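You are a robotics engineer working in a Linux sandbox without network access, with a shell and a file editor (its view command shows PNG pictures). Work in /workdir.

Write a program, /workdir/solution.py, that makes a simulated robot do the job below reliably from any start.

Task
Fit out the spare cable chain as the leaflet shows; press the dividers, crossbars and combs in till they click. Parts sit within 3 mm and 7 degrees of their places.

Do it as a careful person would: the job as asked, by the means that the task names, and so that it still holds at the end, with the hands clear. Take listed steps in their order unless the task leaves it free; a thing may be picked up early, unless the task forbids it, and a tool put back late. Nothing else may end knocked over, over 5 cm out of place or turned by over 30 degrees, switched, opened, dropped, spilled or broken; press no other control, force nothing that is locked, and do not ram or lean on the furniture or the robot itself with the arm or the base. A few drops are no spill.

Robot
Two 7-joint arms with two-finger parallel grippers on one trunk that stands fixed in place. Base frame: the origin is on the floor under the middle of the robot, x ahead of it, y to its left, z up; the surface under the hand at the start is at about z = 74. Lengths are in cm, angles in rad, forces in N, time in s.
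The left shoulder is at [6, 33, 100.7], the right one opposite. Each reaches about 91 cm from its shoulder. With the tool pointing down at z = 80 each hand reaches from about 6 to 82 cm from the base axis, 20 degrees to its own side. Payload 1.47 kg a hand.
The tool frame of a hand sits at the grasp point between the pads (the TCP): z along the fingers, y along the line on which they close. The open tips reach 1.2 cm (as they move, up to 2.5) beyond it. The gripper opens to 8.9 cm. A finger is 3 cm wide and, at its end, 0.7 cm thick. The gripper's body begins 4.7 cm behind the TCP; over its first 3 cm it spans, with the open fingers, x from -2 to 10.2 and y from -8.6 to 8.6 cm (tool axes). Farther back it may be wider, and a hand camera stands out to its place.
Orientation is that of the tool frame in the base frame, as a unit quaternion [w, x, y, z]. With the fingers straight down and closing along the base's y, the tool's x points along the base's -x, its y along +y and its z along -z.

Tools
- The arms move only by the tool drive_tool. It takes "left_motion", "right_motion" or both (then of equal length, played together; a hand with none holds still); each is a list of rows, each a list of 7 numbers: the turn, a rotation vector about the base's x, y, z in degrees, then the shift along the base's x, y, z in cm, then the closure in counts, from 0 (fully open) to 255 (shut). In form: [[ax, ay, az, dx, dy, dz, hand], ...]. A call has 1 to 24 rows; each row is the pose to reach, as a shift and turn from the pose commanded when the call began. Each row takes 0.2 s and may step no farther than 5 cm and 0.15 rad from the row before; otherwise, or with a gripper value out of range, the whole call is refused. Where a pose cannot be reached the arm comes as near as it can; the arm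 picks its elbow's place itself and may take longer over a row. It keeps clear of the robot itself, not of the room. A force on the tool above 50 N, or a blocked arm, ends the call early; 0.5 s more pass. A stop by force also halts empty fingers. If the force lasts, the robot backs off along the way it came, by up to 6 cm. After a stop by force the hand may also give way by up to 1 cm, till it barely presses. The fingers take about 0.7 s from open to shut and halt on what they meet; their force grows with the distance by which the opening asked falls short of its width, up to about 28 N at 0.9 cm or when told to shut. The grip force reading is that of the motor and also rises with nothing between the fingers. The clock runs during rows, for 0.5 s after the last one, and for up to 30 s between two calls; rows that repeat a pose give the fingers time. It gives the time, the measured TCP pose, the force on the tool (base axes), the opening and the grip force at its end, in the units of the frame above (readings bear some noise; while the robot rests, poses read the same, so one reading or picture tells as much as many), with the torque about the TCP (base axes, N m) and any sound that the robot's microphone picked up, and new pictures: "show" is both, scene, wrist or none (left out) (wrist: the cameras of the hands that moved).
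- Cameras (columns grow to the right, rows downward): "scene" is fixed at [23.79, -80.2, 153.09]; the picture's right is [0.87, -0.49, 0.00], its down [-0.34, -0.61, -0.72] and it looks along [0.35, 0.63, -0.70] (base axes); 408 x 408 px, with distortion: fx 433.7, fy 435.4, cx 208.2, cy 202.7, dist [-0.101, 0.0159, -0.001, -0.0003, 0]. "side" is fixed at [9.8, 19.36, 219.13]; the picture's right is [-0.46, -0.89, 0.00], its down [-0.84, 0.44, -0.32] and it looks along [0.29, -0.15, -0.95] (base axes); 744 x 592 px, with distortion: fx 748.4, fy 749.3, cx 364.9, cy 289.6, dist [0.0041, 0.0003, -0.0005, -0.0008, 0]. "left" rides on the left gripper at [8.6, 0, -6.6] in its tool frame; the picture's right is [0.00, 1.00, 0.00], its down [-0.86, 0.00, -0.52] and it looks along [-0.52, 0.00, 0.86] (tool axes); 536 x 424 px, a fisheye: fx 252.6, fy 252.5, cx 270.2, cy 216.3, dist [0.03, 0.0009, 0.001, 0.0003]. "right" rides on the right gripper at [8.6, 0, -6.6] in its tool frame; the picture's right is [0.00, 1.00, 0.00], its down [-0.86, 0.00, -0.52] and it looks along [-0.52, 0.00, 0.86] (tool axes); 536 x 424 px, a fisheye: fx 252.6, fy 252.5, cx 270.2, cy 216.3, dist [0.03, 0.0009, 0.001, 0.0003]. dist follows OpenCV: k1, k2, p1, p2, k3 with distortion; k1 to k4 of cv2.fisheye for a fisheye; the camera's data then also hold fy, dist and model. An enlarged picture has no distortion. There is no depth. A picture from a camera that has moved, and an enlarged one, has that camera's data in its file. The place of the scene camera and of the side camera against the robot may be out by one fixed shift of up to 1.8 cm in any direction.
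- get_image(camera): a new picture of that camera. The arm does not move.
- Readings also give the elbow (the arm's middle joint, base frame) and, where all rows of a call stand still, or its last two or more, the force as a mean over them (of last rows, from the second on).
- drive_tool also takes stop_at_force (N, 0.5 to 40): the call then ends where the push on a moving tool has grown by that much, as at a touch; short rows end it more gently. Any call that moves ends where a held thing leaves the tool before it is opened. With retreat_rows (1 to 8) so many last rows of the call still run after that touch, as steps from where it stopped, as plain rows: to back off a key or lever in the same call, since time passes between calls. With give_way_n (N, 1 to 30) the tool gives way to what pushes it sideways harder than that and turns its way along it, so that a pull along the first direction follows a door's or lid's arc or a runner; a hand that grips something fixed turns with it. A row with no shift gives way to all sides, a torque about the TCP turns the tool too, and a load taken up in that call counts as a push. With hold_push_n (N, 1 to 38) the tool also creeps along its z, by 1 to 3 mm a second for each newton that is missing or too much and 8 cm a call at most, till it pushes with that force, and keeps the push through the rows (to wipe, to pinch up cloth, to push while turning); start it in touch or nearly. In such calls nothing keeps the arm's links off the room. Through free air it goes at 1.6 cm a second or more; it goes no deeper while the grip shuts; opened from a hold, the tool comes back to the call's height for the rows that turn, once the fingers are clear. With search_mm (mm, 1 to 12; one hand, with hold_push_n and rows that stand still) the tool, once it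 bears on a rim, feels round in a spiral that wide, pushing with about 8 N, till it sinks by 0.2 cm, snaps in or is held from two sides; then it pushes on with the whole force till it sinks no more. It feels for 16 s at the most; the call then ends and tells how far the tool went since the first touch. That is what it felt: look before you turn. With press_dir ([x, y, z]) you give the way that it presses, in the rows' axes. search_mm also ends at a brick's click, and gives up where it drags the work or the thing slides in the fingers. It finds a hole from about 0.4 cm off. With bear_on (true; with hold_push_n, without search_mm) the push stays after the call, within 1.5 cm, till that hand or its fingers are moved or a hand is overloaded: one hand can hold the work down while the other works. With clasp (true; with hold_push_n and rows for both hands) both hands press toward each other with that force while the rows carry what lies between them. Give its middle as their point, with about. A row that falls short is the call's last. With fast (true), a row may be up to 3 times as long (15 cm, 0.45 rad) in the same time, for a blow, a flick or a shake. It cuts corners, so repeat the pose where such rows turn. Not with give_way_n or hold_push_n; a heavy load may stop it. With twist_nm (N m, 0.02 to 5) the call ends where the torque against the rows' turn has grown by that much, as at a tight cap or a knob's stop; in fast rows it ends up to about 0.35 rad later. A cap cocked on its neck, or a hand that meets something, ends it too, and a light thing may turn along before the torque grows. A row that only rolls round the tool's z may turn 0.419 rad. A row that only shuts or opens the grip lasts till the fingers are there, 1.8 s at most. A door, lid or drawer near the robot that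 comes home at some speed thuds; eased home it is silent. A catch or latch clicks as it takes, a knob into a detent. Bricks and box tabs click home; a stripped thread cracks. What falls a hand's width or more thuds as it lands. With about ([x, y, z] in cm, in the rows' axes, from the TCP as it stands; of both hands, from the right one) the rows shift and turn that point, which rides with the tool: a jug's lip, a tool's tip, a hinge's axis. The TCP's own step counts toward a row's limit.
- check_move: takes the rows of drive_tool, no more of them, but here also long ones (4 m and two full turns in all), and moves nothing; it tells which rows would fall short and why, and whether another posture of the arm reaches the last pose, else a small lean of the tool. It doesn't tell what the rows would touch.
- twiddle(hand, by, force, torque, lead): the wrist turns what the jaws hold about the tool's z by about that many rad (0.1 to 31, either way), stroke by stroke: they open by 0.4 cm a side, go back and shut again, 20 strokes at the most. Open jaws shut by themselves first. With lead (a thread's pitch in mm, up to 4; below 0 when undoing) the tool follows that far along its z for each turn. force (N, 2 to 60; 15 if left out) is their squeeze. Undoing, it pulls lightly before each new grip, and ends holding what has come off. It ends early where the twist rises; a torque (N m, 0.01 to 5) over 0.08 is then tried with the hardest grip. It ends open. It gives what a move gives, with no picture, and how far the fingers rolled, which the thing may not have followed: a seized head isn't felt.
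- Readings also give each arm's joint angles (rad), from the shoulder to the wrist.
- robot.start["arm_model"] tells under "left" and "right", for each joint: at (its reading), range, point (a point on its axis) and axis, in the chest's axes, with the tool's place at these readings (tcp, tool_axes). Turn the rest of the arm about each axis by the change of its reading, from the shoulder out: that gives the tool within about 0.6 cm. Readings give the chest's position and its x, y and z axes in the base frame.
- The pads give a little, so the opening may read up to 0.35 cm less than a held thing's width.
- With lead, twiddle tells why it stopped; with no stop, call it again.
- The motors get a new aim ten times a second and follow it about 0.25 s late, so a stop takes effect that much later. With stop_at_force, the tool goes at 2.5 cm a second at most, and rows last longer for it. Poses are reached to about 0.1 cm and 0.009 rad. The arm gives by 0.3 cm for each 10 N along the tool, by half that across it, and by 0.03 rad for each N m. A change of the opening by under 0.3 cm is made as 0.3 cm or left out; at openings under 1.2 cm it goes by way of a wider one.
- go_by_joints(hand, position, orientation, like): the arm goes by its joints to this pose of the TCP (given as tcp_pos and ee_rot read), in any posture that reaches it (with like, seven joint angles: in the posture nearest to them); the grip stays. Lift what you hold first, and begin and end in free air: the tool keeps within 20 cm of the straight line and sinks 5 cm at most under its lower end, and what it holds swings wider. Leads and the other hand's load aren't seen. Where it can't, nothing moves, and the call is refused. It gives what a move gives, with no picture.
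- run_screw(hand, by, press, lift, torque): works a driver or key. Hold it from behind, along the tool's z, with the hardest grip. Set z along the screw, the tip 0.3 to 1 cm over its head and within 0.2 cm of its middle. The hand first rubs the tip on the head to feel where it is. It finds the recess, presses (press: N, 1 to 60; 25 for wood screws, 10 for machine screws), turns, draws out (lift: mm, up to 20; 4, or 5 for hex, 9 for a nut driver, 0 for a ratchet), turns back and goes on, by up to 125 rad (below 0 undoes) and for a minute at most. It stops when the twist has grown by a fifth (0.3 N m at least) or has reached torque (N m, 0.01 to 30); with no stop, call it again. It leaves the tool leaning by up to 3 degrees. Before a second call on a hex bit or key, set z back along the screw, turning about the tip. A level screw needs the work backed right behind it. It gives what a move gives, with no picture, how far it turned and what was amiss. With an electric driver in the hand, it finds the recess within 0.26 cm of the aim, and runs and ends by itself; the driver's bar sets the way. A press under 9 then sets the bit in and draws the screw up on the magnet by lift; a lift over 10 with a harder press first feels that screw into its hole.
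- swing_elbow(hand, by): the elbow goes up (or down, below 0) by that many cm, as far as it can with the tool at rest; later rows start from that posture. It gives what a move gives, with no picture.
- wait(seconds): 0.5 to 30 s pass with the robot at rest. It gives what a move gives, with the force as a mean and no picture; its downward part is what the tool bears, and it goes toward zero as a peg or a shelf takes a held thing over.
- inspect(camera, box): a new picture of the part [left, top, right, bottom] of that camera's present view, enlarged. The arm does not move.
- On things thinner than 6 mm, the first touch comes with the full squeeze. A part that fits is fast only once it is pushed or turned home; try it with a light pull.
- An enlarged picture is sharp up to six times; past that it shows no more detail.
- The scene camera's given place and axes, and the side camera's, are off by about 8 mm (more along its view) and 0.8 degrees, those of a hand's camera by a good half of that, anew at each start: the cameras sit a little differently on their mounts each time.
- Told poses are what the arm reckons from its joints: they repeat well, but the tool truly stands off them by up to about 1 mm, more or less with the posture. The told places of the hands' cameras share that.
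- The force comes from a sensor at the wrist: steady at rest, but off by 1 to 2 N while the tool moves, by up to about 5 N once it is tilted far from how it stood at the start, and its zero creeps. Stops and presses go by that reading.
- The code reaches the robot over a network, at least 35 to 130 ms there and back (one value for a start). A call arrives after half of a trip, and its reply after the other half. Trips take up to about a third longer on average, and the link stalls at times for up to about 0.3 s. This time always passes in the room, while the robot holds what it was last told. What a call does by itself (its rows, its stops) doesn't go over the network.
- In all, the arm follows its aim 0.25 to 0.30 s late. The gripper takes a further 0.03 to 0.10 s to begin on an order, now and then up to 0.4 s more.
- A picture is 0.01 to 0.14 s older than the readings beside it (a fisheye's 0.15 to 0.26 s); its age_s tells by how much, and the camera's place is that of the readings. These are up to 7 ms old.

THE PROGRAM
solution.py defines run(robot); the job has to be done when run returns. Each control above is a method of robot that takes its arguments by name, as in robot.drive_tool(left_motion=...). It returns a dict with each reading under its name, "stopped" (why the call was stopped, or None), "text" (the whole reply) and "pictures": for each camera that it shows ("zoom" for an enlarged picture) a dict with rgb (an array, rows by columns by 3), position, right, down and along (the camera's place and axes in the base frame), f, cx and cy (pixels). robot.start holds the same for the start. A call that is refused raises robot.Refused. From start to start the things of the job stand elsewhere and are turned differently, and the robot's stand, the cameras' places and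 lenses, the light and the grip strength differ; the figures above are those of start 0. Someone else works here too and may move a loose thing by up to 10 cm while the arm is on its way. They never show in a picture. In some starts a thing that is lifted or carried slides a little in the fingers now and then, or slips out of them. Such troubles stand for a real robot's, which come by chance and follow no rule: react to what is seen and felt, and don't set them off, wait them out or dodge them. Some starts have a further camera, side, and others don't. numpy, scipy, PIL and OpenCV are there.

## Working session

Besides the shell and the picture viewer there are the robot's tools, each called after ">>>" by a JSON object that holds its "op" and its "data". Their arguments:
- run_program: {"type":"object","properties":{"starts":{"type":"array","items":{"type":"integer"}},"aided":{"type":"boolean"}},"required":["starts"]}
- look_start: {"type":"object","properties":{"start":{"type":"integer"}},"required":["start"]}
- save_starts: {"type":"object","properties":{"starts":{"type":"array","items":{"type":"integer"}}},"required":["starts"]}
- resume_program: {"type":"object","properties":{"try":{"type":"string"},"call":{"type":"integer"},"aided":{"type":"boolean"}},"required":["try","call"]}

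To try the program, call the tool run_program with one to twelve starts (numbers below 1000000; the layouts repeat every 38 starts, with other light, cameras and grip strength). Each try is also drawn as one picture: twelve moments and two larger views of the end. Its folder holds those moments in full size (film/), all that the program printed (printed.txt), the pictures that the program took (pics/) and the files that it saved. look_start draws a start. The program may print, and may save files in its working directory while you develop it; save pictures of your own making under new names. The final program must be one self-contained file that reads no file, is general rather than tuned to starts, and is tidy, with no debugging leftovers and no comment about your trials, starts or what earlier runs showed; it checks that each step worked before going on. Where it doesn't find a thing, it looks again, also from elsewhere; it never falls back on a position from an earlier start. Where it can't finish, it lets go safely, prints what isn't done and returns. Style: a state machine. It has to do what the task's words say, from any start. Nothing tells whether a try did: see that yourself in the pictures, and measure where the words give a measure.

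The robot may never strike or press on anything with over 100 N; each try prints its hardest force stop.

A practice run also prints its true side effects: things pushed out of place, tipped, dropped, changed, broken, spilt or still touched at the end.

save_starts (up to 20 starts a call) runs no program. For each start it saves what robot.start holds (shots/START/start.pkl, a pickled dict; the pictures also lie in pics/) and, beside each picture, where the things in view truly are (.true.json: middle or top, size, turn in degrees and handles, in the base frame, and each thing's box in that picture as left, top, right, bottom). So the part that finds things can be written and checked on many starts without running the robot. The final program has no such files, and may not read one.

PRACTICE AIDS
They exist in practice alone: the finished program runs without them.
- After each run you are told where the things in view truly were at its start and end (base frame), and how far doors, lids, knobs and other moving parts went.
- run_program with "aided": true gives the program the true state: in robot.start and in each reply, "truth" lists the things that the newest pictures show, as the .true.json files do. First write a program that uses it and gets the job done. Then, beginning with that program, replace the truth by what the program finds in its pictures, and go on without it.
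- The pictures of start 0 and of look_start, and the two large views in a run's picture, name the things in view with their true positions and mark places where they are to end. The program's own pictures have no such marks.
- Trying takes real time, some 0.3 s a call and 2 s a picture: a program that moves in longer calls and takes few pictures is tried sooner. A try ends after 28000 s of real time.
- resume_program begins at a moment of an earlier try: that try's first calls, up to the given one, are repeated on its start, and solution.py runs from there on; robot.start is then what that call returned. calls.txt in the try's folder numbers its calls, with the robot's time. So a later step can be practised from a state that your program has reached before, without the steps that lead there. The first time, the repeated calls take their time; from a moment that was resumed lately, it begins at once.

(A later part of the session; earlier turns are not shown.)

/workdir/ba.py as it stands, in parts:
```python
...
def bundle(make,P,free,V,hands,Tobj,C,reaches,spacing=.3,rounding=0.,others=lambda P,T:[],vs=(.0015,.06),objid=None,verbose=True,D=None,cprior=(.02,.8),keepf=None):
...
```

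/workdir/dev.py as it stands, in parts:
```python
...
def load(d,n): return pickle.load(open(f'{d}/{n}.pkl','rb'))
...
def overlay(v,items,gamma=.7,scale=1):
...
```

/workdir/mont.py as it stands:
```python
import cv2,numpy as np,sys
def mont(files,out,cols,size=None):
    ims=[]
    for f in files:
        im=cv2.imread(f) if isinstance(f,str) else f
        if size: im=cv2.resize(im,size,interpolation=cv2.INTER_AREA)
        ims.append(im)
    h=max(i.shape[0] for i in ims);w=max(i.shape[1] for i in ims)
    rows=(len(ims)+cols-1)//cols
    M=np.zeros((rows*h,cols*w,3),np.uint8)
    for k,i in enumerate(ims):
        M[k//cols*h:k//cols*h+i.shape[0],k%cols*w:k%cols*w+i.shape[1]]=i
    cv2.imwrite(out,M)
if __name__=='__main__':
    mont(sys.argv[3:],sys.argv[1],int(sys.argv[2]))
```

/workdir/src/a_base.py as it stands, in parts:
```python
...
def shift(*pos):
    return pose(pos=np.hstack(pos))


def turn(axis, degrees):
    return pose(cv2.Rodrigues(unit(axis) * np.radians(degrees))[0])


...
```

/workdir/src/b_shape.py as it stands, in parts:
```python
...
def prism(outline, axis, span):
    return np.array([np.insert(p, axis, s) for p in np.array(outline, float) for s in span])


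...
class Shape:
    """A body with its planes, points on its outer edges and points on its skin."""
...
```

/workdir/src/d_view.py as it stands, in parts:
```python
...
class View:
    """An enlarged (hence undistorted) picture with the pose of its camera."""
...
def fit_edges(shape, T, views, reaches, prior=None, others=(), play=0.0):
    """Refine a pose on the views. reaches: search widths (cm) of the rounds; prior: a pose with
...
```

View /workdir/v/a.png

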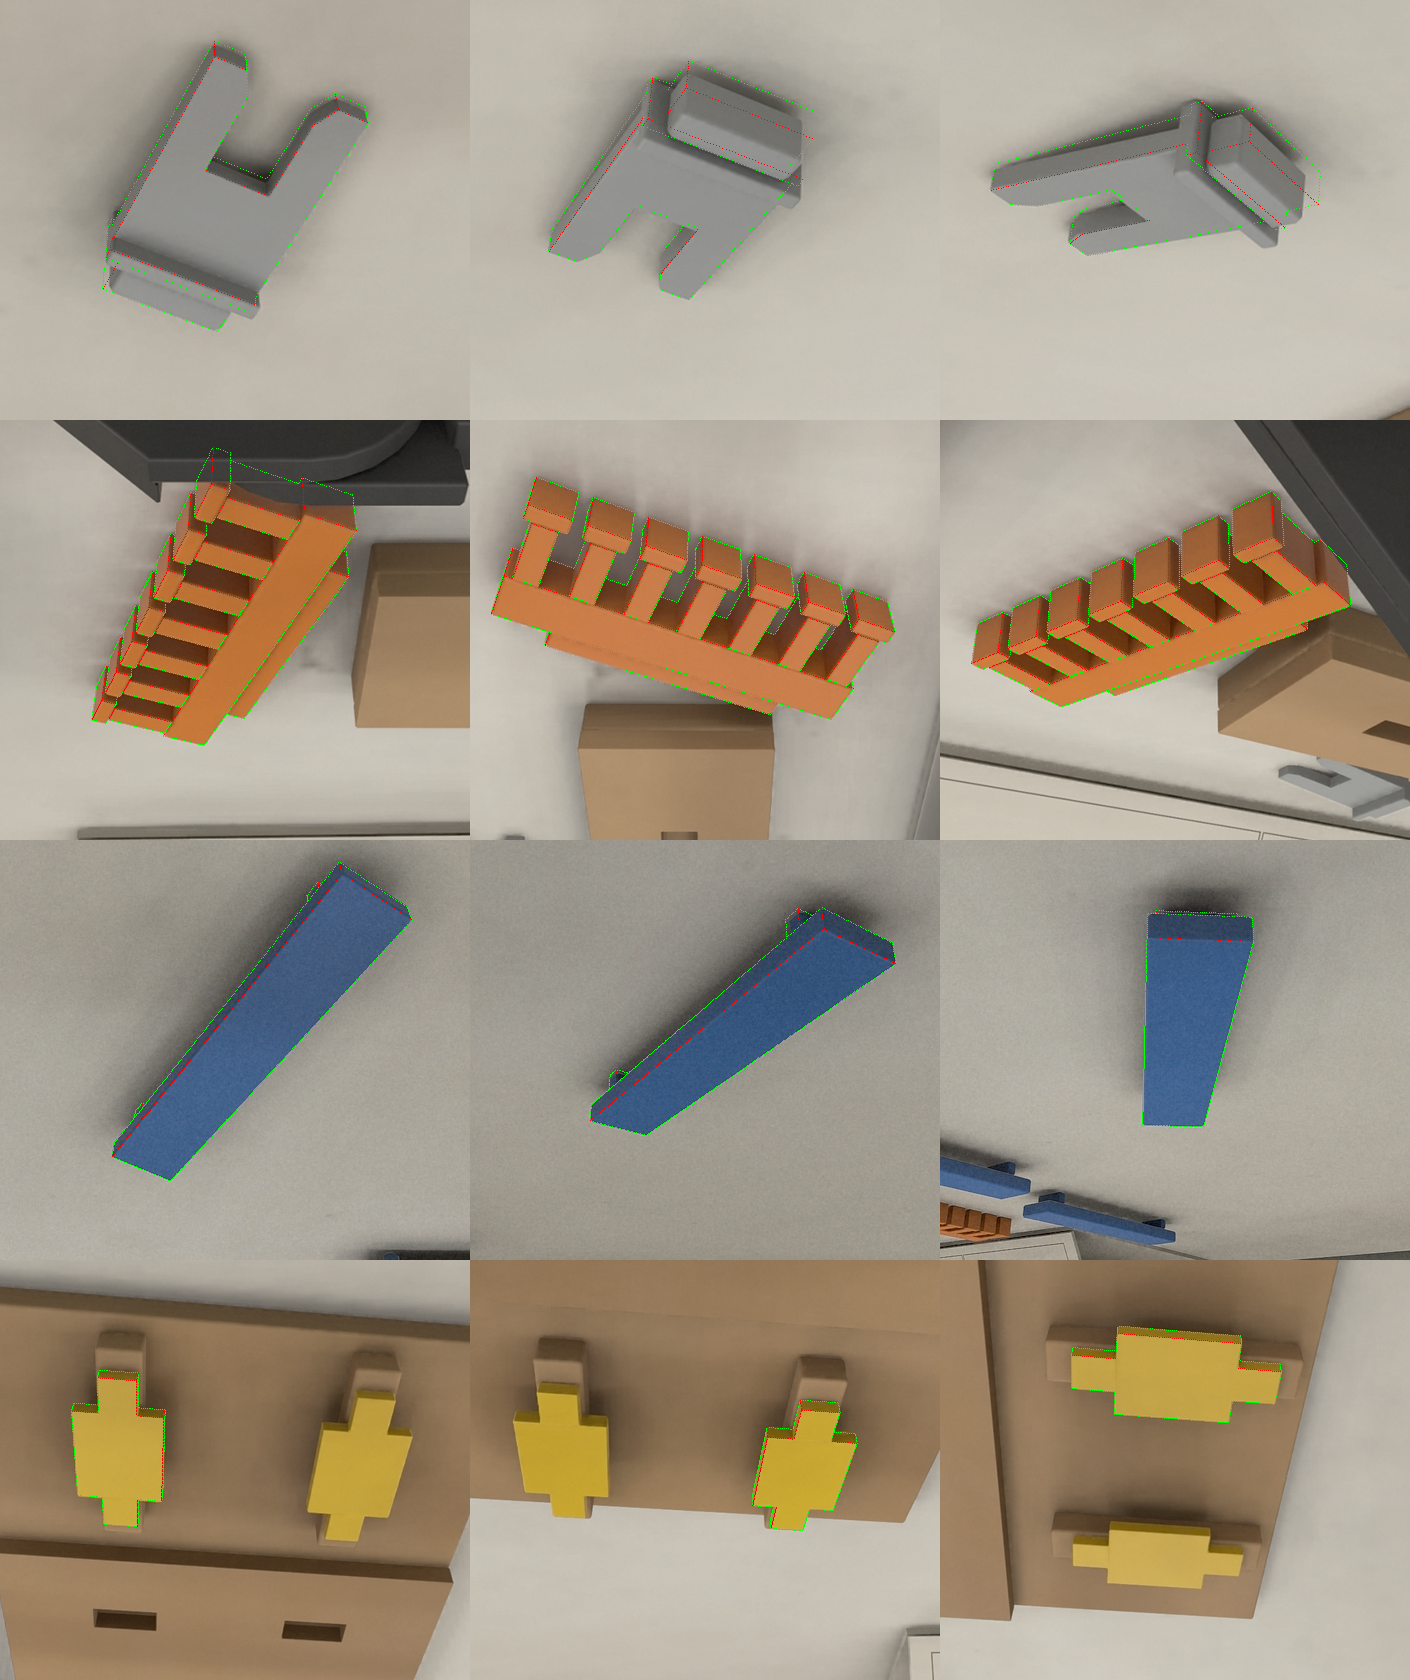

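```bash
cd /workdir; cat > t.py <<'E'
exec(open('/workdir/ba.py').read())
_,_,C,_=pickle.load(open('chain13.pkl','rb'))
d='runs/006_start13'
def div(p):
    h=p['h']/2; w=p['w']/2; a=-h+p['ph']; b=a+p['fh']; n=p['nw']/2
    S=[box(p['px'],p['py'],(-h,a)),box(p['fw'],p['ft'],(a,b)),box(2*w,p['t'],(b,p['nz']))]
    for s in(-1,1): S.append(prism([(s*n,p['nz']),(s*w,p['nz']),(s*w,h),(s*(n+p['cx']),h),(s*n,h-p['cz'])],1,(-p['t']/2,p['t']/2)))
    return S
def hold(p):
    return [box(15,(p['a'],p['b']),(0,p['h1'])),box(15,(p['b'],p['c']),(0,p['h2']))]+[box((s*p['r0'],s*p['r1']),(p['y0'],p['y1']),(p['h2'],p['h3'])) for s in(-1,1)]
def kh(p): return [box(p['l'],p['w'],(0,p['h']))]
ims=[]
for nm,mk,P,T0,rd,rs in [('d',div,dict(h=4.4,w=2.6,ph=.6,fh=.3,px=2,py=.9,fw=2.6,ft=1.2,t=.5,nz=.4,nw=1.1,cx=.22,cz=.4),shift(59.97,-48.34,74.45)@turn(Z,62)@turn(X,96),.05,[.1,.1,.06,.05,.05,.03]),
   ('h',hold,dict(a=-10.5,b=2.5,c=10.5,h1=1.6,h2=.8,r0=2.7,r1=3.9,y0=3.6,y1=10,h3=1.9),shift(62.3,-30.8,74)@turn(Z,-95),.03,[.6,.5,.4,.3,.2,.1]),
   ('k',kh,dict(l=27,w=5,h=1.7),shift(71,0,74)@turn(Z,-90),.03,[.6,.4,.3,.2,.1])]:
    R=[load(d,f[len(d)+1:-4]) for f in sorted(glob.glob(f'{d}/{nm}?.pkl'))]
    V=[View(r['pic'],C[r['cam']]) for r in R]
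    sh=Shape(mk(P),.15,rd)
    f=fit_edges(sh,T0,V,rs[:3],play=.05,prior=(T0,[.01]*3+[.2]*3)); print(nm,f.score)
    for v,r in zip(V,R): v.told=v.told@C[r['cam']]
    P,T,_,D=bundle(mk,P,list(P),V,['a']*len(R),[f.T],{'a':np.eye(4)},rs,spacing=.1,rounding=rd,cprior=(.002,.05))
    sh=Shape(mk(P),.05,rd); print(T[0])
    ims+=[overlay(v,[(sh,T[0])])[60:480,30:500] for v in (V[1],V[2],V[-1])]
mont(ims[:6],'v/a.png',3)
E
python3 t.py
```

```text
d 0.7512612165173947
{'h': '4.392(0.018)', 'w': '2.602(0.010)', 'ph': '0.576(0.005)', 'fh': '0.308(0.004)', 'px': '1.973(0.012)', 'py': '0.823(0.008)', 'fw': '2.595(0.013)', 'ft': '1.152(0.011)', 't': '0.389(0.005)', 'nz': '0.397(0.005)', 'nw': '1.069(0.008)', 'cx': '0.218(0.010)', 'cz': '0.397(0.023)'}
med [0.52 0.21 0.22 0.23 0.25 0.23]
obj [  1.509   0.914   0.809  60.075 -48.376  74.426]
a [ 0.002  0.002  0.    -0.012  0.014 -0.   ]
[[  0.462   0.11    0.88   60.075]
 [  0.887  -0.059  -0.458 -48.376]
 [  0.002   0.992  -0.125  74.426]
 [  0.      0.      0.      1.   ]]
h 0.7479073201614462
{'a': '-10.436(0.447)', 'b': '2.275(0.447)', 'c': '10.564(0.447)', 'h1': '1.647(0.016)', 'h2': '0.916(0.019)', 'r0': '2.809(0.013)', 'r1': '3.852(0.011)', 'y0': '3.558(0.447)', 'y1': '10.139(0.447)', 'h3': '1.990(0.034)'}
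med [0.12 0.14 0.11 0.11 0.09]
obj [  0.001  -0.002  -1.658  62.277 -30.819  74.073]
a [ 0.     0.     0.001 -0.004  0.011 -0.004]
[[ -0.087   0.996  -0.002  62.277]
 [ -0.996  -0.087   0.001 -30.819]
 [  0.      0.002   1.     74.073]
 [  0.      0.      0.      1.   ]]
k 0.9545227971276771
{'l': '27.003(0.117)', 'w': '5.006(0.024)', 'h': '1.715(0.019)'}
med [0.07 0.08 0.11]
obj [-0.001 -0.002 -1.567 71.191 -0.163 73.991]
a [ 0.     0.     0.    -0.001  0.019  0.   ]
[[ 0.004  1.    -0.001 71.191]
 [-1.     0.004  0.002 -0.163]
 [ 0.002  0.001  1.    73.991]
 [ 0.     0.     0.     1.   ]]
```

View /workdir/v/a.png

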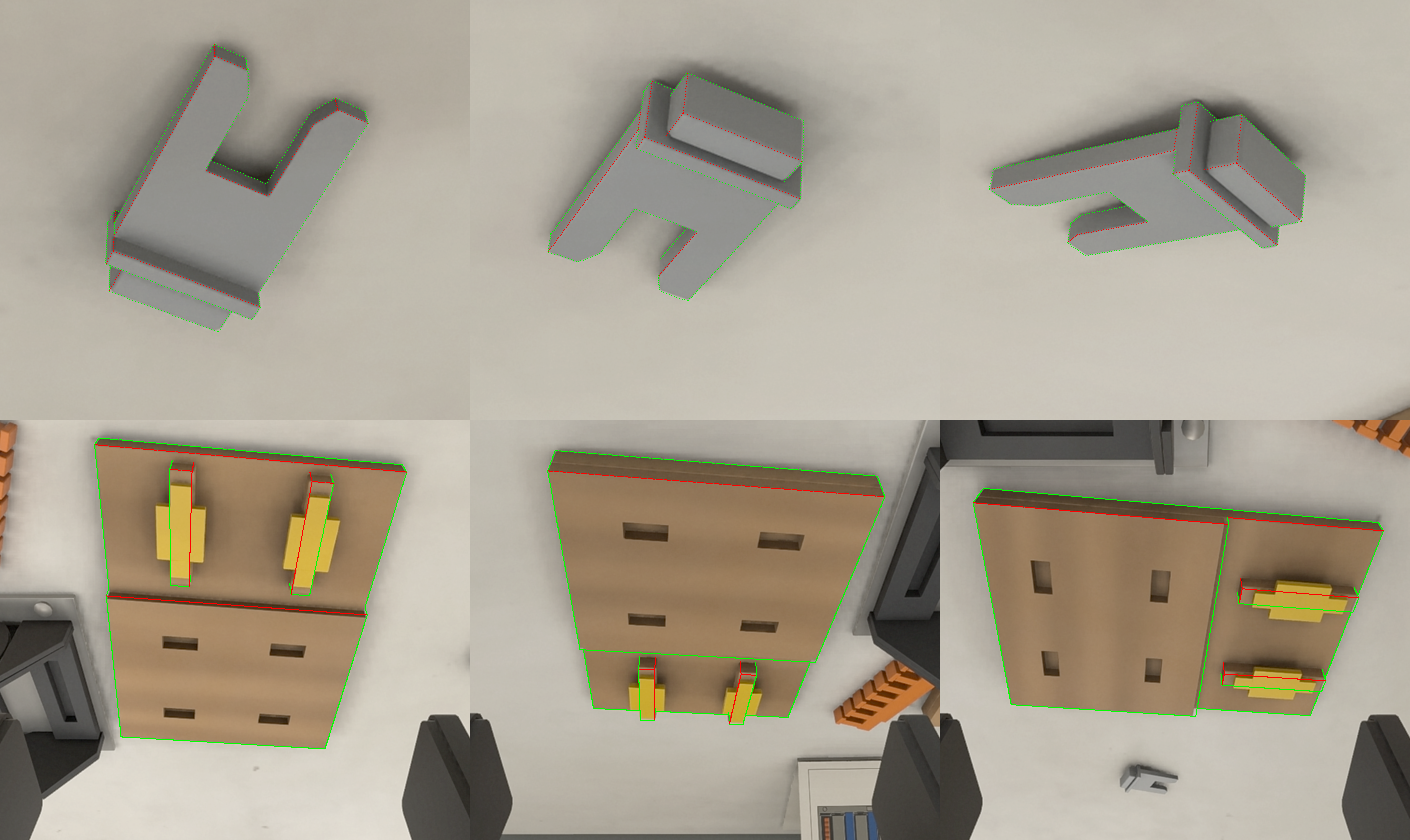

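```bash
cd /workdir && ls -la && wc -l src/*.py *.py && cat src/a_base.py src/b_shape.py
```

```text
total 96
drwxr-xr-x  8 agent agent  4096 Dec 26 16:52 .
drwxr-xr-x 22 root  root   4096 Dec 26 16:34 ..
-rw-r--r--  1 agent agent  2929 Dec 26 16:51 ba.py
-rw-r--r--  1 agent agent  5181 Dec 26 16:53 chain13.pkl
-rw-r--r--  1 agent agent   994 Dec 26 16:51 chainfit.py
-rw-r--r--  1 agent agent  1614 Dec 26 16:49 dev.py
-rw-r--r--  1 agent agent  1972 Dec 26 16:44 kin0.py
-rw-r--r--  1 agent agent  2937 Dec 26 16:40 lib0.py
-rw-r--r--  1 agent agent  3173 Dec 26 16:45 lib1.py
-rw-r--r--  1 agent agent   585 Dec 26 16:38 mont.py
drwxr-xr-x  2 agent agent  4096 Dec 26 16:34 pics
-rw-r--r--  1 agent agent   248 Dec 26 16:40 pk.py
-rw-r--r--  1 agent agent 12732 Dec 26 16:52 pv.pkl
drwxr-xr-x  7 agent agent  4096 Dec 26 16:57 runs
drwxr-xr-x 40 agent agent  4096 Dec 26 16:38 shots
-rw-r--r--  1 agent agent   898 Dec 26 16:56 solution.py
drwxr-xr-x  2 agent agent  4096 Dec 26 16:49 src
drwxr-xr-x  3 agent agent  4096 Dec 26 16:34 start0
-rw-r--r--  1 agent agent  1622 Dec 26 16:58 t.py
drwxr-xr-x  2 agent agent  4096 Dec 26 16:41 v
   78 src/a_base.py
  101 src/b_shape.py
  147 src/d_view.py
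   47 ba.py
   19 chainfit.py
   28 dev.py
   33 kin0.py
   54 lib0.py
   54 lib1.py
   15 mont.py
    6 pk.py
   19 solution.py
   24 t.py
  625 total
import itertools

import cv2
import numpy as np
from scipy import ndimage
from scipy.optimize import least_squares
from scipy.spatial import ConvexHull
from scipy.spatial.transform import Rotation

# ---------------------------------------------------------------------------
# Poses are 4 x 4 matrices in the base frame; lengths are in cm.
# ---------------------------------------------------------------------------
HANDS = ("left", "right")
X, Y, Z = np.eye(3)


def unit(v):
    v = np.asarray(v, float)
    return v / np.maximum(np.linalg.norm(v, axis=-1, keepdims=True), 1e-12)


def pose(rot=None, pos=None):
    T = np.eye(4)
    if rot is not None:
        T[:3, :3] = rot
    if pos is not None:
        T[:3, 3] = pos
    return T


def shift(*pos):
    return pose(pos=np.hstack(pos))


def turn(axis, degrees):
    return pose(cv2.Rodrigues(unit(axis) * np.radians(degrees))[0])


def inverse(T):
    return pose(T[:3, :3].T, -T[:3, :3].T @ T[:3, 3])


def apply(T, points):
    return np.asarray(points, float) @ T[:3, :3].T + T[:3, 3]


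def twist(v):
    """The pose of a rotation vector v[:3] (rad) and a shift v[3:]."""
    return pose(cv2.Rodrigues(np.array(v[:3], float))[0], v[3:6])


def untwist(T):
    return np.r_[Rotation.from_matrix(T[:3, :3]).as_rotvec(), T[:3, 3]]


def frame(z, y, pos=None):
    """The pose whose z axis is z and whose y axis is as near y as can be."""
    z = unit(z)
    x = unit(np.cross(y, z))
    return pose(np.c_[x, np.cross(z, x), z], pos)


def gap(A, B):
    """Distance (cm) and angle (degrees) between two poses."""
    v = untwist(inverse(A) @ B)
    return np.linalg.norm(v[3:]), np.degrees(np.linalg.norm(v[:3]))


def blend(A, B, s):
    v = Rotation.from_matrix(B[:3, :3] @ A[:3, :3].T).as_rotvec()
    return pose(cv2.Rodrigues(v * s)[0] @ A[:3, :3], A[:3, 3] + s * (B[:3, 3] - A[:3, 3]))


def angle(a, b):
    return np.degrees(np.arccos(np.clip(unit(a) @ unit(b), -1, 1)))


DOWN = turn(Y, 180)


# ---------------------------------------------------------------------------
# Shapes: unions of convex solids
# ---------------------------------------------------------------------------
def box(xs, ys, zs):
    """Corners of a box; a single number stands for a width about zero."""
    spans = [s if np.ndim(s) else (-s / 2, s / 2) for s in (xs, ys, zs)]
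    return np.array(list(itertools.product(*spans)), float)


def prism(outline, axis, span):
    return np.array([np.insert(p, axis, s) for p in np.array(outline, float) for s in span])


def faces_of(corners):
    planes = []
    for plane in ConvexHull(corners).equations:
        if not any(np.abs(plane - other).max() < 1e-6 for other in planes):
            planes.append(plane)
    return np.array(planes)


class Shape:
    """A body with its planes, points on its outer edges and points on its skin."""

    def __init__(self, solids, spacing=0.15, rounding=0.0, skin=0.4):
        self.solids = solids
        self.rounding = rounding
        faces = [faces_of(s) for s in solids]
        self.planes = np.vstack(faces)
        self.first = np.cumsum([0] + [len(f) for f in faces[:-1]])
        self.corners = np.vstack(solids)
        self.centres = np.array([(s.min(0) + s.max(0)) / 2 for s in solids])
        self.radii = np.array([np.linalg.norm(s - c, axis=1).max() for s, c in zip(solids, self.centres)])
        self.faces = faces
        self.radius = np.linalg.norm(self.corners, axis=1).max()
        edges = np.vstack([self._edges(s, f, spacing) for s, f in zip(solids, faces)])
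        p, t, a, b = edges.transpose(1, 0, 2)
        outer = np.ones(len(p), bool)
        for u, v in ((1, 1), (1, -0.5), (-0.5, 1)):
            outer &= self.distance(p + 0.004 * (u * a + v * b)) > -1e-4
        self.edge, self.tangent, self.side_a, self.side_b = p[outer], t[outer], a[outer], b[outer]
        points = np.vstack([self._skin(s, f, skin) for s, f in zip(solids, faces)])
        self.skin = points[self.distance(points) > -1e-3]

    @staticmethod
    def _edges(corners, faces, spacing):
        on = np.abs(corners @ faces[:, :3].T + faces[:, 3]) < 1e-6
        rows = []
        for i, j in itertools.combinations(range(len(faces)), 2):
            ends = corners[on[:, i] & on[:, j]]
            if len(ends) < 2 or faces[i, :3] @ faces[j, :3] > 0.85:
                continue
            line = ends[-1] - ends[0]
            count = max(1, round(np.linalg.norm(line) / spacing))
            rows += [(ends[0] + line * (k + 0.5) / count, unit(line), faces[i, :3], faces[j, :3])
                     for k in range(count)]
        return np.array(rows)

    @staticmethod
    def _skin(corners, faces, spacing):
        low, high = corners.min(0), corners.max(0)
        axes = [np.linspace(a, b, max(2, int(np.ceil((b - a) / spacing)) + 1)) for a, b in zip(low, high)]
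        grid = np.stack(np.meshgrid(*axes), -1).reshape(-1, 3)
        depth = grid @ faces[:, :3].T + faces[:, 3]
        near = np.abs(depth.max(1)) < spacing / 2
        points = grid[near] - depth.max(1)[near, None] * faces[depth.argmax(1)[near], :3]
        inside = (points @ faces[:, :3].T + faces[:, 3]).max(1) < 1e-6
        return np.unique(np.round(np.vstack([points[inside], corners]), 4), axis=0)

    def distance(self, points):
        """A lower bound of the signed distance to the body."""
        d = self.planes[:, :3] @ np.asarray(points).T + self.planes[:, 3:]
        return np.maximum.reduceat(d, self.first).min(0)

    def hides(self, eye, points, slack=0.03):
        """Which points the body hides from the eye (all in the body's frame)."""
        line = points - eye
        length = np.linalg.norm(line, axis=1)
        start = (self.planes[:, :3] @ eye + self.planes[:, 3] + 0.005)[:, None]
        rate = self.planes[:, :3] @ (line / length[:, None]).T
        rate[np.abs(rate) < 1e-9] = 1e-9
        cross = -start / rate
        enter = np.maximum.reduceat(np.where(rate < 0, cross, 0), self.first)
        leave = np.minimum.reduceat(np.where(rate > 0, cross, np.inf), self.first)
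        return ((enter < leave) & (enter < length - slack)).any(0)

    def seen_edges(self, eye):
        """Points and tangents of the edges that the eye sees, and which are outlines."""
        sight = unit(eye - self.edge)
        a, b = (sight * self.side_a).sum(1), (sight * self.side_b).sum(1)
        seen = np.flatnonzero((a > 0) | (b > 0))
        seen = seen[~self.hides(eye, self.edge[seen])]
        outline = ((a > 0) != (b > 0))[seen]
        middle = unit(self.side_a[seen] + self.side_b[seen])
        across = unit(np.cross(self.tangent[seen], sight[seen]))
        across *= np.sign((across * middle).sum(1, keepdims=True) + 1e-9)
        out = np.where(outline[:, None], across, middle)
        points = self.edge[seen] + self.rounding * (out - np.sqrt(2) * middle)
        return points, self.tangent[seen], across, outline
```

```bash
cd /workdir && cat src/d_view.py kin0.py lib1.py dev.py
```

```text
# ---------------------------------------------------------------------------
# Pictures, and fitting a shape's edges to them
# ---------------------------------------------------------------------------
class View:
    """An enlarged (hence undistorted) picture with the pose of its camera."""

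    def __init__(self, picture, correction=np.eye(4)):
        self.rgb = picture["rgb"].astype(np.float32)
        self.f = picture["f"]
        self.centre = np.array([picture["cx"], picture["cy"]]) + PIXEL_ORIGIN
        self.size = np.array(self.rgb.shape[1::-1])
        self.told = frame(picture["along"], picture["down"], picture["position"])
        self.T = self.told @ correction
        self.tone = np.sqrt(self.rgb + 4)
        self.blockers = []

    @property
    def eye(self):
        return self.T[:3, 3]

    def project(self, points):
        p = (points - self.eye) @ self.T[:3, :3]
        return self.f * p[..., :2] / np.maximum(p[..., 2:], 1e-3) + self.centre

    def rays(self, pixels):
        xy = (np.asarray(pixels, float) - self.centre) / self.f
        return unit(np.concatenate([xy, np.ones_like(xy[..., :1])], -1)) @ self.T[:3, :3].T

    def on_plane(self, pixels, height):
        rays = self.rays(pixels)
        return self.eye + rays * (height - self.eye[2]) / np.minimum(rays[..., 2:], -1e-3)

    def holds(self, pixels, border=3):
        return ((pixels > border) & (pixels < self.size - 1 - border)).all(-1)

    def hidden(self, points, others=()):
        out = np.zeros(len(points), bool)
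        for shape, T in [*self.blockers, *others]:
            back = inverse(T)
            out |= shape.hides(apply(back, self.eye), apply(back, points))
        return out


def sample(image, pixels):
    pixels = pixels.astype(np.float32)
    return cv2.remap(image, pixels[..., 0], pixels[..., 1], cv2.INTER_LINEAR, borderMode=cv2.BORDER_REPLICATE)


def find_edges(view, pixels, normals, reach):
    """For each pixel the offset, along its normal, of the likeliest edge, and its strength."""
    step = max(0.5, reach / 12)
    along = np.arange(-np.ceil((reach + 3) / step), np.ceil((reach + 3) / step) + 1) * step
    tangents = normals[:, ::-1] * [1, -1]
    line = pixels[:, None] + normals[:, None] * along[:, None]
    profile = sum(sample(view.tone, line + tangents[:, None] * s) for s in (-2.5, -1.25, 0, 1.25, 2.5)) / 5
    sigma = max(0.9, 0.8 * step)
    slope = np.linalg.norm(ndimage.gaussian_filter1d(profile, sigma / step, axis=1, order=1), axis=2)
    slope *= sigma / step
    left, mid, right = slope[:, :-2], slope[:, 1:-1], slope[:, 2:]
    near = np.exp(-0.5 * (along[1:-1] / (0.6 * reach)) ** 2) * (np.abs(along[1:-1]) <= reach)
    merit = (mid > left) * (mid >= right) * near * mid / (mid + 0.4)
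    k, rows = merit.argmax(1), np.arange(len(pixels))
    left, mid, right = left[rows, k], mid[rows, k], right[rows, k]
    offset = along[k + 1] + step * 0.5 * (left - right) / np.minimum(left - 2 * mid + right, -1e-6)
    found = merit[rows, k] > 0
    return np.where(found, offset, 0), np.where(found, mid, 0)


def edge_samples(shape, T, view, others=(), limit=400):
    """Edge points (body frame) that the view should show, with their image normals."""
    points, tangents, across, outline = shape.seen_edges(apply(inverse(T), view.eye))
    world = apply(T, points)
    pixels = view.project(world)
    line = view.project(apply(T, points + 0.01 * tangents)) - pixels
    length = np.linalg.norm(line, axis=1)
    keep = np.flatnonzero(view.holds(pixels) & (length > 0.25 * np.median(length)))
    if len(keep) > limit:
        keep = keep[np.linspace(0, len(keep) - 1, limit).astype(int)]
    keep = keep[~view.hidden(world[keep], others)]
    normals = unit(line[keep])[:, ::-1] * [1, -1]
    return points[keep], normals, outline[keep]


def edge_jacobian(view, T, points, normals):
    """How the edge points move along their normals as the body twists in its own frame."""
    R = view.T[:3, :3].T @ T[:3, :3]
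    p = (apply(T, points) - view.eye) @ view.T[:3, :3]
    g = np.c_[normals, -(normals * p[:, :2]).sum(1) / p[:, 2]] * (view.f / p[:, 2:]) @ R
    return np.c_[np.cross(points, g), g]


class Fit:
    """A body's pose, what the pictures tell of it, and the share of its outline that they confirm."""

    def __init__(self, T, information, score, count):
        self.T, self.information, self.score, self.count = T, information, score, count


def fit_edges(shape, T, views, reaches, prior=None, others=(), play=0.0):
    """Refine a pose on the views. reaches: search widths (cm) of the rounds; prior: a pose with
    its six deviations; play: how far (cm) each view may sit off its told place."""
    centre, spread = prior or (T, [0.5] * 3 + [2.0] * 3)
    n = 6 + 2 * len(views)
    slide = np.zeros((len(views), 2))
    for reach in reaches:
        seen = []
        for view, moved in zip(views, slide):
            points, normals, outline = edge_samples(shape, T, view, others)
            if len(points) < 8:
                seen.append(None)
                continue
            scale = view.f / np.median(np.linalg.norm(apply(T, points) - view.eye, axis=1))
            pixels = view.project(apply(T, points)) + moved
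            width = max(2.0, reach * scale)
            offset, strength = find_edges(view, pixels, normals, width)
            weight = (strength / (strength + 0.25)) ** 2 * np.where(outline, 1, 0.5)
            seen.append((points, normals, pixels + normals * offset[:, None], weight, strength,
                         outline, scale, width))
        for _ in range(3):
            H, g = np.zeros((n, n)), np.zeros(n)
            good = total = 0
            for k, (view, data) in enumerate(zip(views, seen)):
                own = slice(6 + 2 * k, 8 + 2 * k)
                stiffness = 1 / (play * data[6] + 1e-3) ** 2 if data else 1.0
                H[own, own] += stiffness * np.eye(2)
                g[own] -= stiffness * slide[k]
                if not data:
                    continue
                points, normals, target, weight, strength, outline, scale, width = data
                miss = ((target - view.project(apply(T, points)) - slide[k]) * normals).sum(1)
                J = np.zeros((len(miss), n))
                J[:, :6], J[:, own] = edge_jacobian(view, T, points, normals), normals
                sigma = 0.3 * width
                w = weight / (1 + (miss / sigma) ** 2) ** 2 / (4 * sigma ** 2)
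                H += J.T @ (J * w[:, None])
                g += J.T @ (w * miss)
                hit = np.exp(-0.5 * (miss / max(1.0, 0.03 * scale)) ** 2) * np.minimum(strength / 0.15, 1)
                good, total = good + hit[outline].sum(), total + outline.sum()
            information = H[:6, :6] - H[:6, 6:] @ np.linalg.solve(H[6:, 6:], H[6:, :6])
            H[:6, :6] += np.diag(1 / np.square(spread))
            g[:6] -= untwist(inverse(centre) @ T) / np.square(spread)
            step = np.linalg.solve(H, g)
            T = T @ twist(step)
            slide += step[6:].reshape(-1, 2)
    return Fit(T, information, good / max(total, 20), total)
exec(open('/workdir/src/a_base.py').read())
class Kinematics:
    def __init__(self, model, chest):
        self.at=np.array(model['at']); self.low,self.high=np.array(model['range']).T
        self.points=apply(chest,model['point']); self.axes=unit(model['axis'])@chest[:3,:3].T
        a=np.array(model['tool_axes'])
        self.tool=chest@frame(a[2],a[1],model['tcp'])
        K=np.array([np.cross(np.eye(3),a) for a in self.axes]); self.K=K; self.KK=K@K
    def forward(self,q):
        q=np.atleast_2d(q)-self.at; n=len(q)
        R=np.tile(np.eye(3),(n,1,1)); t=np.zeros((n,3)); P=np.empty((n,7,3)); A=np.empty((n,7,3))
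        steps=np.eye(3)+np.sin(q)[...,None,None]*self.K+(1-np.cos(q))[...,None,None]*self.KK
        for j in range(7):
            P[:,j]=R@self.points[j]+t; A[:,j]=R@self.axes[j]
            R=R@steps[:,j]; t=P[:,j]-R@self.points[j]
        T=np.tile(np.eye(4),(n,1,1)); T[:,:3,:3]=R@self.tool[:3,:3]; T[:,:3,3]=R@self.tool[:3,3]+t
        return T,P,A
    def solve(self,goals,q,steps=40,rest=None):
        goals=np.asarray(goals).reshape(-1,4,4); q=np.array(np.broadcast_to(q,(len(goals),7)))
        for i in range(steps):
            T,P,A=self.forward(q)
            e=np.c_[(goals[:,:3,3]-T[:,:3,3])/30,Rotation.from_matrix(goals[:,:3,:3]@T[:,:3,:3].transpose(0,2,1)).as_rotvec()]
            J=np.concatenate([np.cross(A,T[:,None,:3,3]-P)/30,A],2).transpose(0,2,1)
            Ji=J.transpose(0,2,1)@np.linalg.inv(J@J.transpose(0,2,1)+1e-3*np.eye(6))
            d=(Ji@e[...,None])[...,0]
            if rest is not None and i<steps-6:
                g=0.3*(rest-q)*np.array([.3,.3,1,.3,.6,.3,.2]); d+=g-(Ji@J@g[...,None])[...,0]
            d/=np.maximum(1,np.abs(d).max(1,keepdims=True)/0.5)
            q=np.clip(q+d,self.low+.05,self.high-.05)
        return q,np.linalg.norm(e,axis=1)<.004
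def kins(st):
    ch=pose(np.array(st['chest axes']).T,st['chest position'])
    return {h:Kinematics(st['arm_model'][h],ch) for h in HANDS}
exec(open('/workdir/kin0.py').read())
import pickle,time
np.set_printoptions(precision=2,suppress=True,linewidth=200)
def tcp(l,h):
    q=l[h+'_ee_rot']; return pose(Rotation.from_quat([*q[1:],q[0]]).as_matrix(),l[h+'_tcp_pos'])
def toq(T):
    q=Rotation.from_matrix(T[:3,:3]).as_quat(); return [float(q[3]),*map(float,q[:3])]
REST=np.array([0,0,0,1.8,0,1.2,0.])
CAMP=np.array([8.6,0,-6.6]); CAMA=np.array([-0.517,0,0.856])
class Ex:
    def __init__(s,robot):
        s.r=robot; s.last=robot.start; s.grip={'left':0,'right':0}; s.n=0; s.K=kins(pickle.load(open('/workdir/shots/0/start.pkl','rb')))
    def T(s,h): return tcp(s.last,h)
    def q(s,h): return np.array(s.last[h+'_joint angles'])
    def ik(s,h,T):
        seeds=np.array([REST+[a,0.3,0,0,0,0,b] for a in(-.8,0,.8) for b in (-2.3,0,2.3)])
        q,ok=s.K[h].solve([T]*len(seeds),seeds,60,REST)
        if not ok.any(): return None
        q=q[ok]; c=(((q-REST)*[.3,.3,1,.3,.6,.3,.2])**2).sum(1)
        return q[c.argmin()]
    def go(s,h,T):
        q=s.ik(h,T)
        if q is None: print('no ik',T[:3,3]); return False
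        t0=time.time(); r0=s.last['time_s']
        try: s.last=s.r.go_by_joints(hand=h,position=T[:3,3].tolist(),orientation=toq(T),like=q.tolist())
        except s.r.Refused as e: print('refused',e); return False
        print('go',h,T[:3,3],'err',np.array(gap(T,s.T(h))),'q',q,'dq',s.q(h)-q,s.last['stopped'],'%.1f %.1f'%(time.time()-t0,s.last['time_s']-r0))
        return True
    def move(s,h,T,grip=None,step=4.0,hold=0,show='none',**kw):
        T0=s.T(h)
        if grip is not None: s.grip[h]=grip
        d=T[:3,3]-T0[:3,3]; rv=Rotation.from_matrix(T[:3,:3]@T0[:3,:3].T).as_rotvec()
        n=max(1,int(np.ceil(max(np.linalg.norm(d)/step,np.linalg.norm(rv)/0.14))))
        rows=[[*map(float,np.degrees(rv)*min(1,k/n)),*map(float,d*min(1,k/n)),s.grip[h]] for k in range(1,n+1+hold)]
        t0=time.time(); r0=s.last['time_s']
        s.last=l=s.r.drive_tool(**{h+'_motion':rows},show=show,**kw)
        print('mv',h,T[:3,3],'at',s.T(h)[:3,3],'ang %.2f'%gap(T,s.T(h))[1],'q',s.q(h),'F',l[h+'_force'],'w',l[h+'_width'],'gf',l[h+'_grip_force'],l['stopped'],'%.1f %.1f'%(time.time()-t0,l['time_s']-r0))
        return l
    def jaws(s,h,g):
        s.grip[h]=g; s.last=l=s.r.drive_tool(**{h+'_motion':[[0,0,0,0,0,0,g]]*2},show='none')
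        print('jaws',h,g,'w',l[h+'_width'],'gf',l[h+'_grip_force'],'F',l[h+'_force'],l['stopped'])
    def snap(s,cam,box=None,name=None):
        r=s.r.get_image(camera=cam) if box is None else s.r.inspect(camera=cam,box=[int(b) for b in box])
        p=r['pictures'][cam if box is None else 'zoom']
        name=name or f'p{s.n}'; s.n+=1
        pickle.dump({'pic':p,'cam':cam,'box':box,'truth':r.get('truth'),'last':{k:v for k,v in s.last.items() if k not in('pictures','arm_model')}},open(name+'.pkl','wb'))
        return p
    def look(s,h,P,yaw,pitch,dist,half,name):
        T=turn(Z,yaw)@turn(Y,31.1-pitch)@DOWN
        T[:3,3]=np.array(P)-T[:3,:3]@(CAMA*dist+CAMP)
        if not s.go(h,T): return
        s.move(h,s.T(h),hold=1)
        r=min(210,252*np.arctan(half/dist))
        return s.snap(h,[270-r,216-r,270+r,216+r],name)
import glob,pickle,json,time,os
PIXEL_ORIGIN=0.0
for _f in ['a_base','b_shape','d_view']: exec(open(f'/workdir/src/{_f}.py').read())
np.set_printoptions(precision=3,suppress=True,linewidth=200)
from mont import mont
def load(d,n): return pickle.load(open(f'{d}/{n}.pkl','rb'))
def tcp(l,h):
    q=l[h+'_ee_rot']; return pose(Rotation.from_quat([*q[1:],q[0]]).as_matrix(),l[h+'_tcp_pos'])
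def ortho(v,T,xr,yr,res=40,gamma=.6,grid=1):
    xs=np.arange(xr[0],xr[1],1/res); ys=np.arange(yr[1],yr[0],-1/res)
    P=np.stack([*np.meshgrid(xs,ys),np.zeros((len(ys),len(xs)))],-1)
    im=sample(v.rgb,v.project(apply(T,P)))
    im=np.ascontiguousarray((255*(im/255)**gamma).astype(np.uint8)[...,::-1])
    for a in np.arange(np.ceil(xr[0]),xr[1],grid):
        u=int(round((a-xr[0])*res)); im[::4,min(u,im.shape[1]-1)]=(0,255,255); cv2.putText(im,'%g'%a,(u+2,10),0,.4,(0,0,255))
    for a in np.arange(np.ceil(yr[0]),yr[1],grid):
        u=int(round((yr[1]-a)*res)); im[min(u,im.shape[0]-1),::4]=(0,255,255); cv2.putText(im,'%g'%a,(2,u-2),0,.4,(0,0,255))
    return im
def overlay(v,items,gamma=.7,scale=1):
    im=np.ascontiguousarray((255*(v.rgb/255)**gamma).astype(np.uint8)[...,::-1])
    if scale!=1: im=cv2.resize(im,None,fx=scale,fy=scale,interpolation=cv2.INTER_CUBIC)
    for sh,T in items:
        p,t,_,o=sh.seen_edges(apply(inverse(T),v.eye)); P=apply(T,p)
        k=~v.hidden(P,[i for i in items if i[1] is not T])
        for u,oo in zip(v.project(P[k]),o[k]):
            if v.holds(u,0): 
                u=(u+.5)*scale-.5; im[int(round(u[1])),int(round(u[0]))]=(0,255,0) if oo else (0,0,255)
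    return im
```

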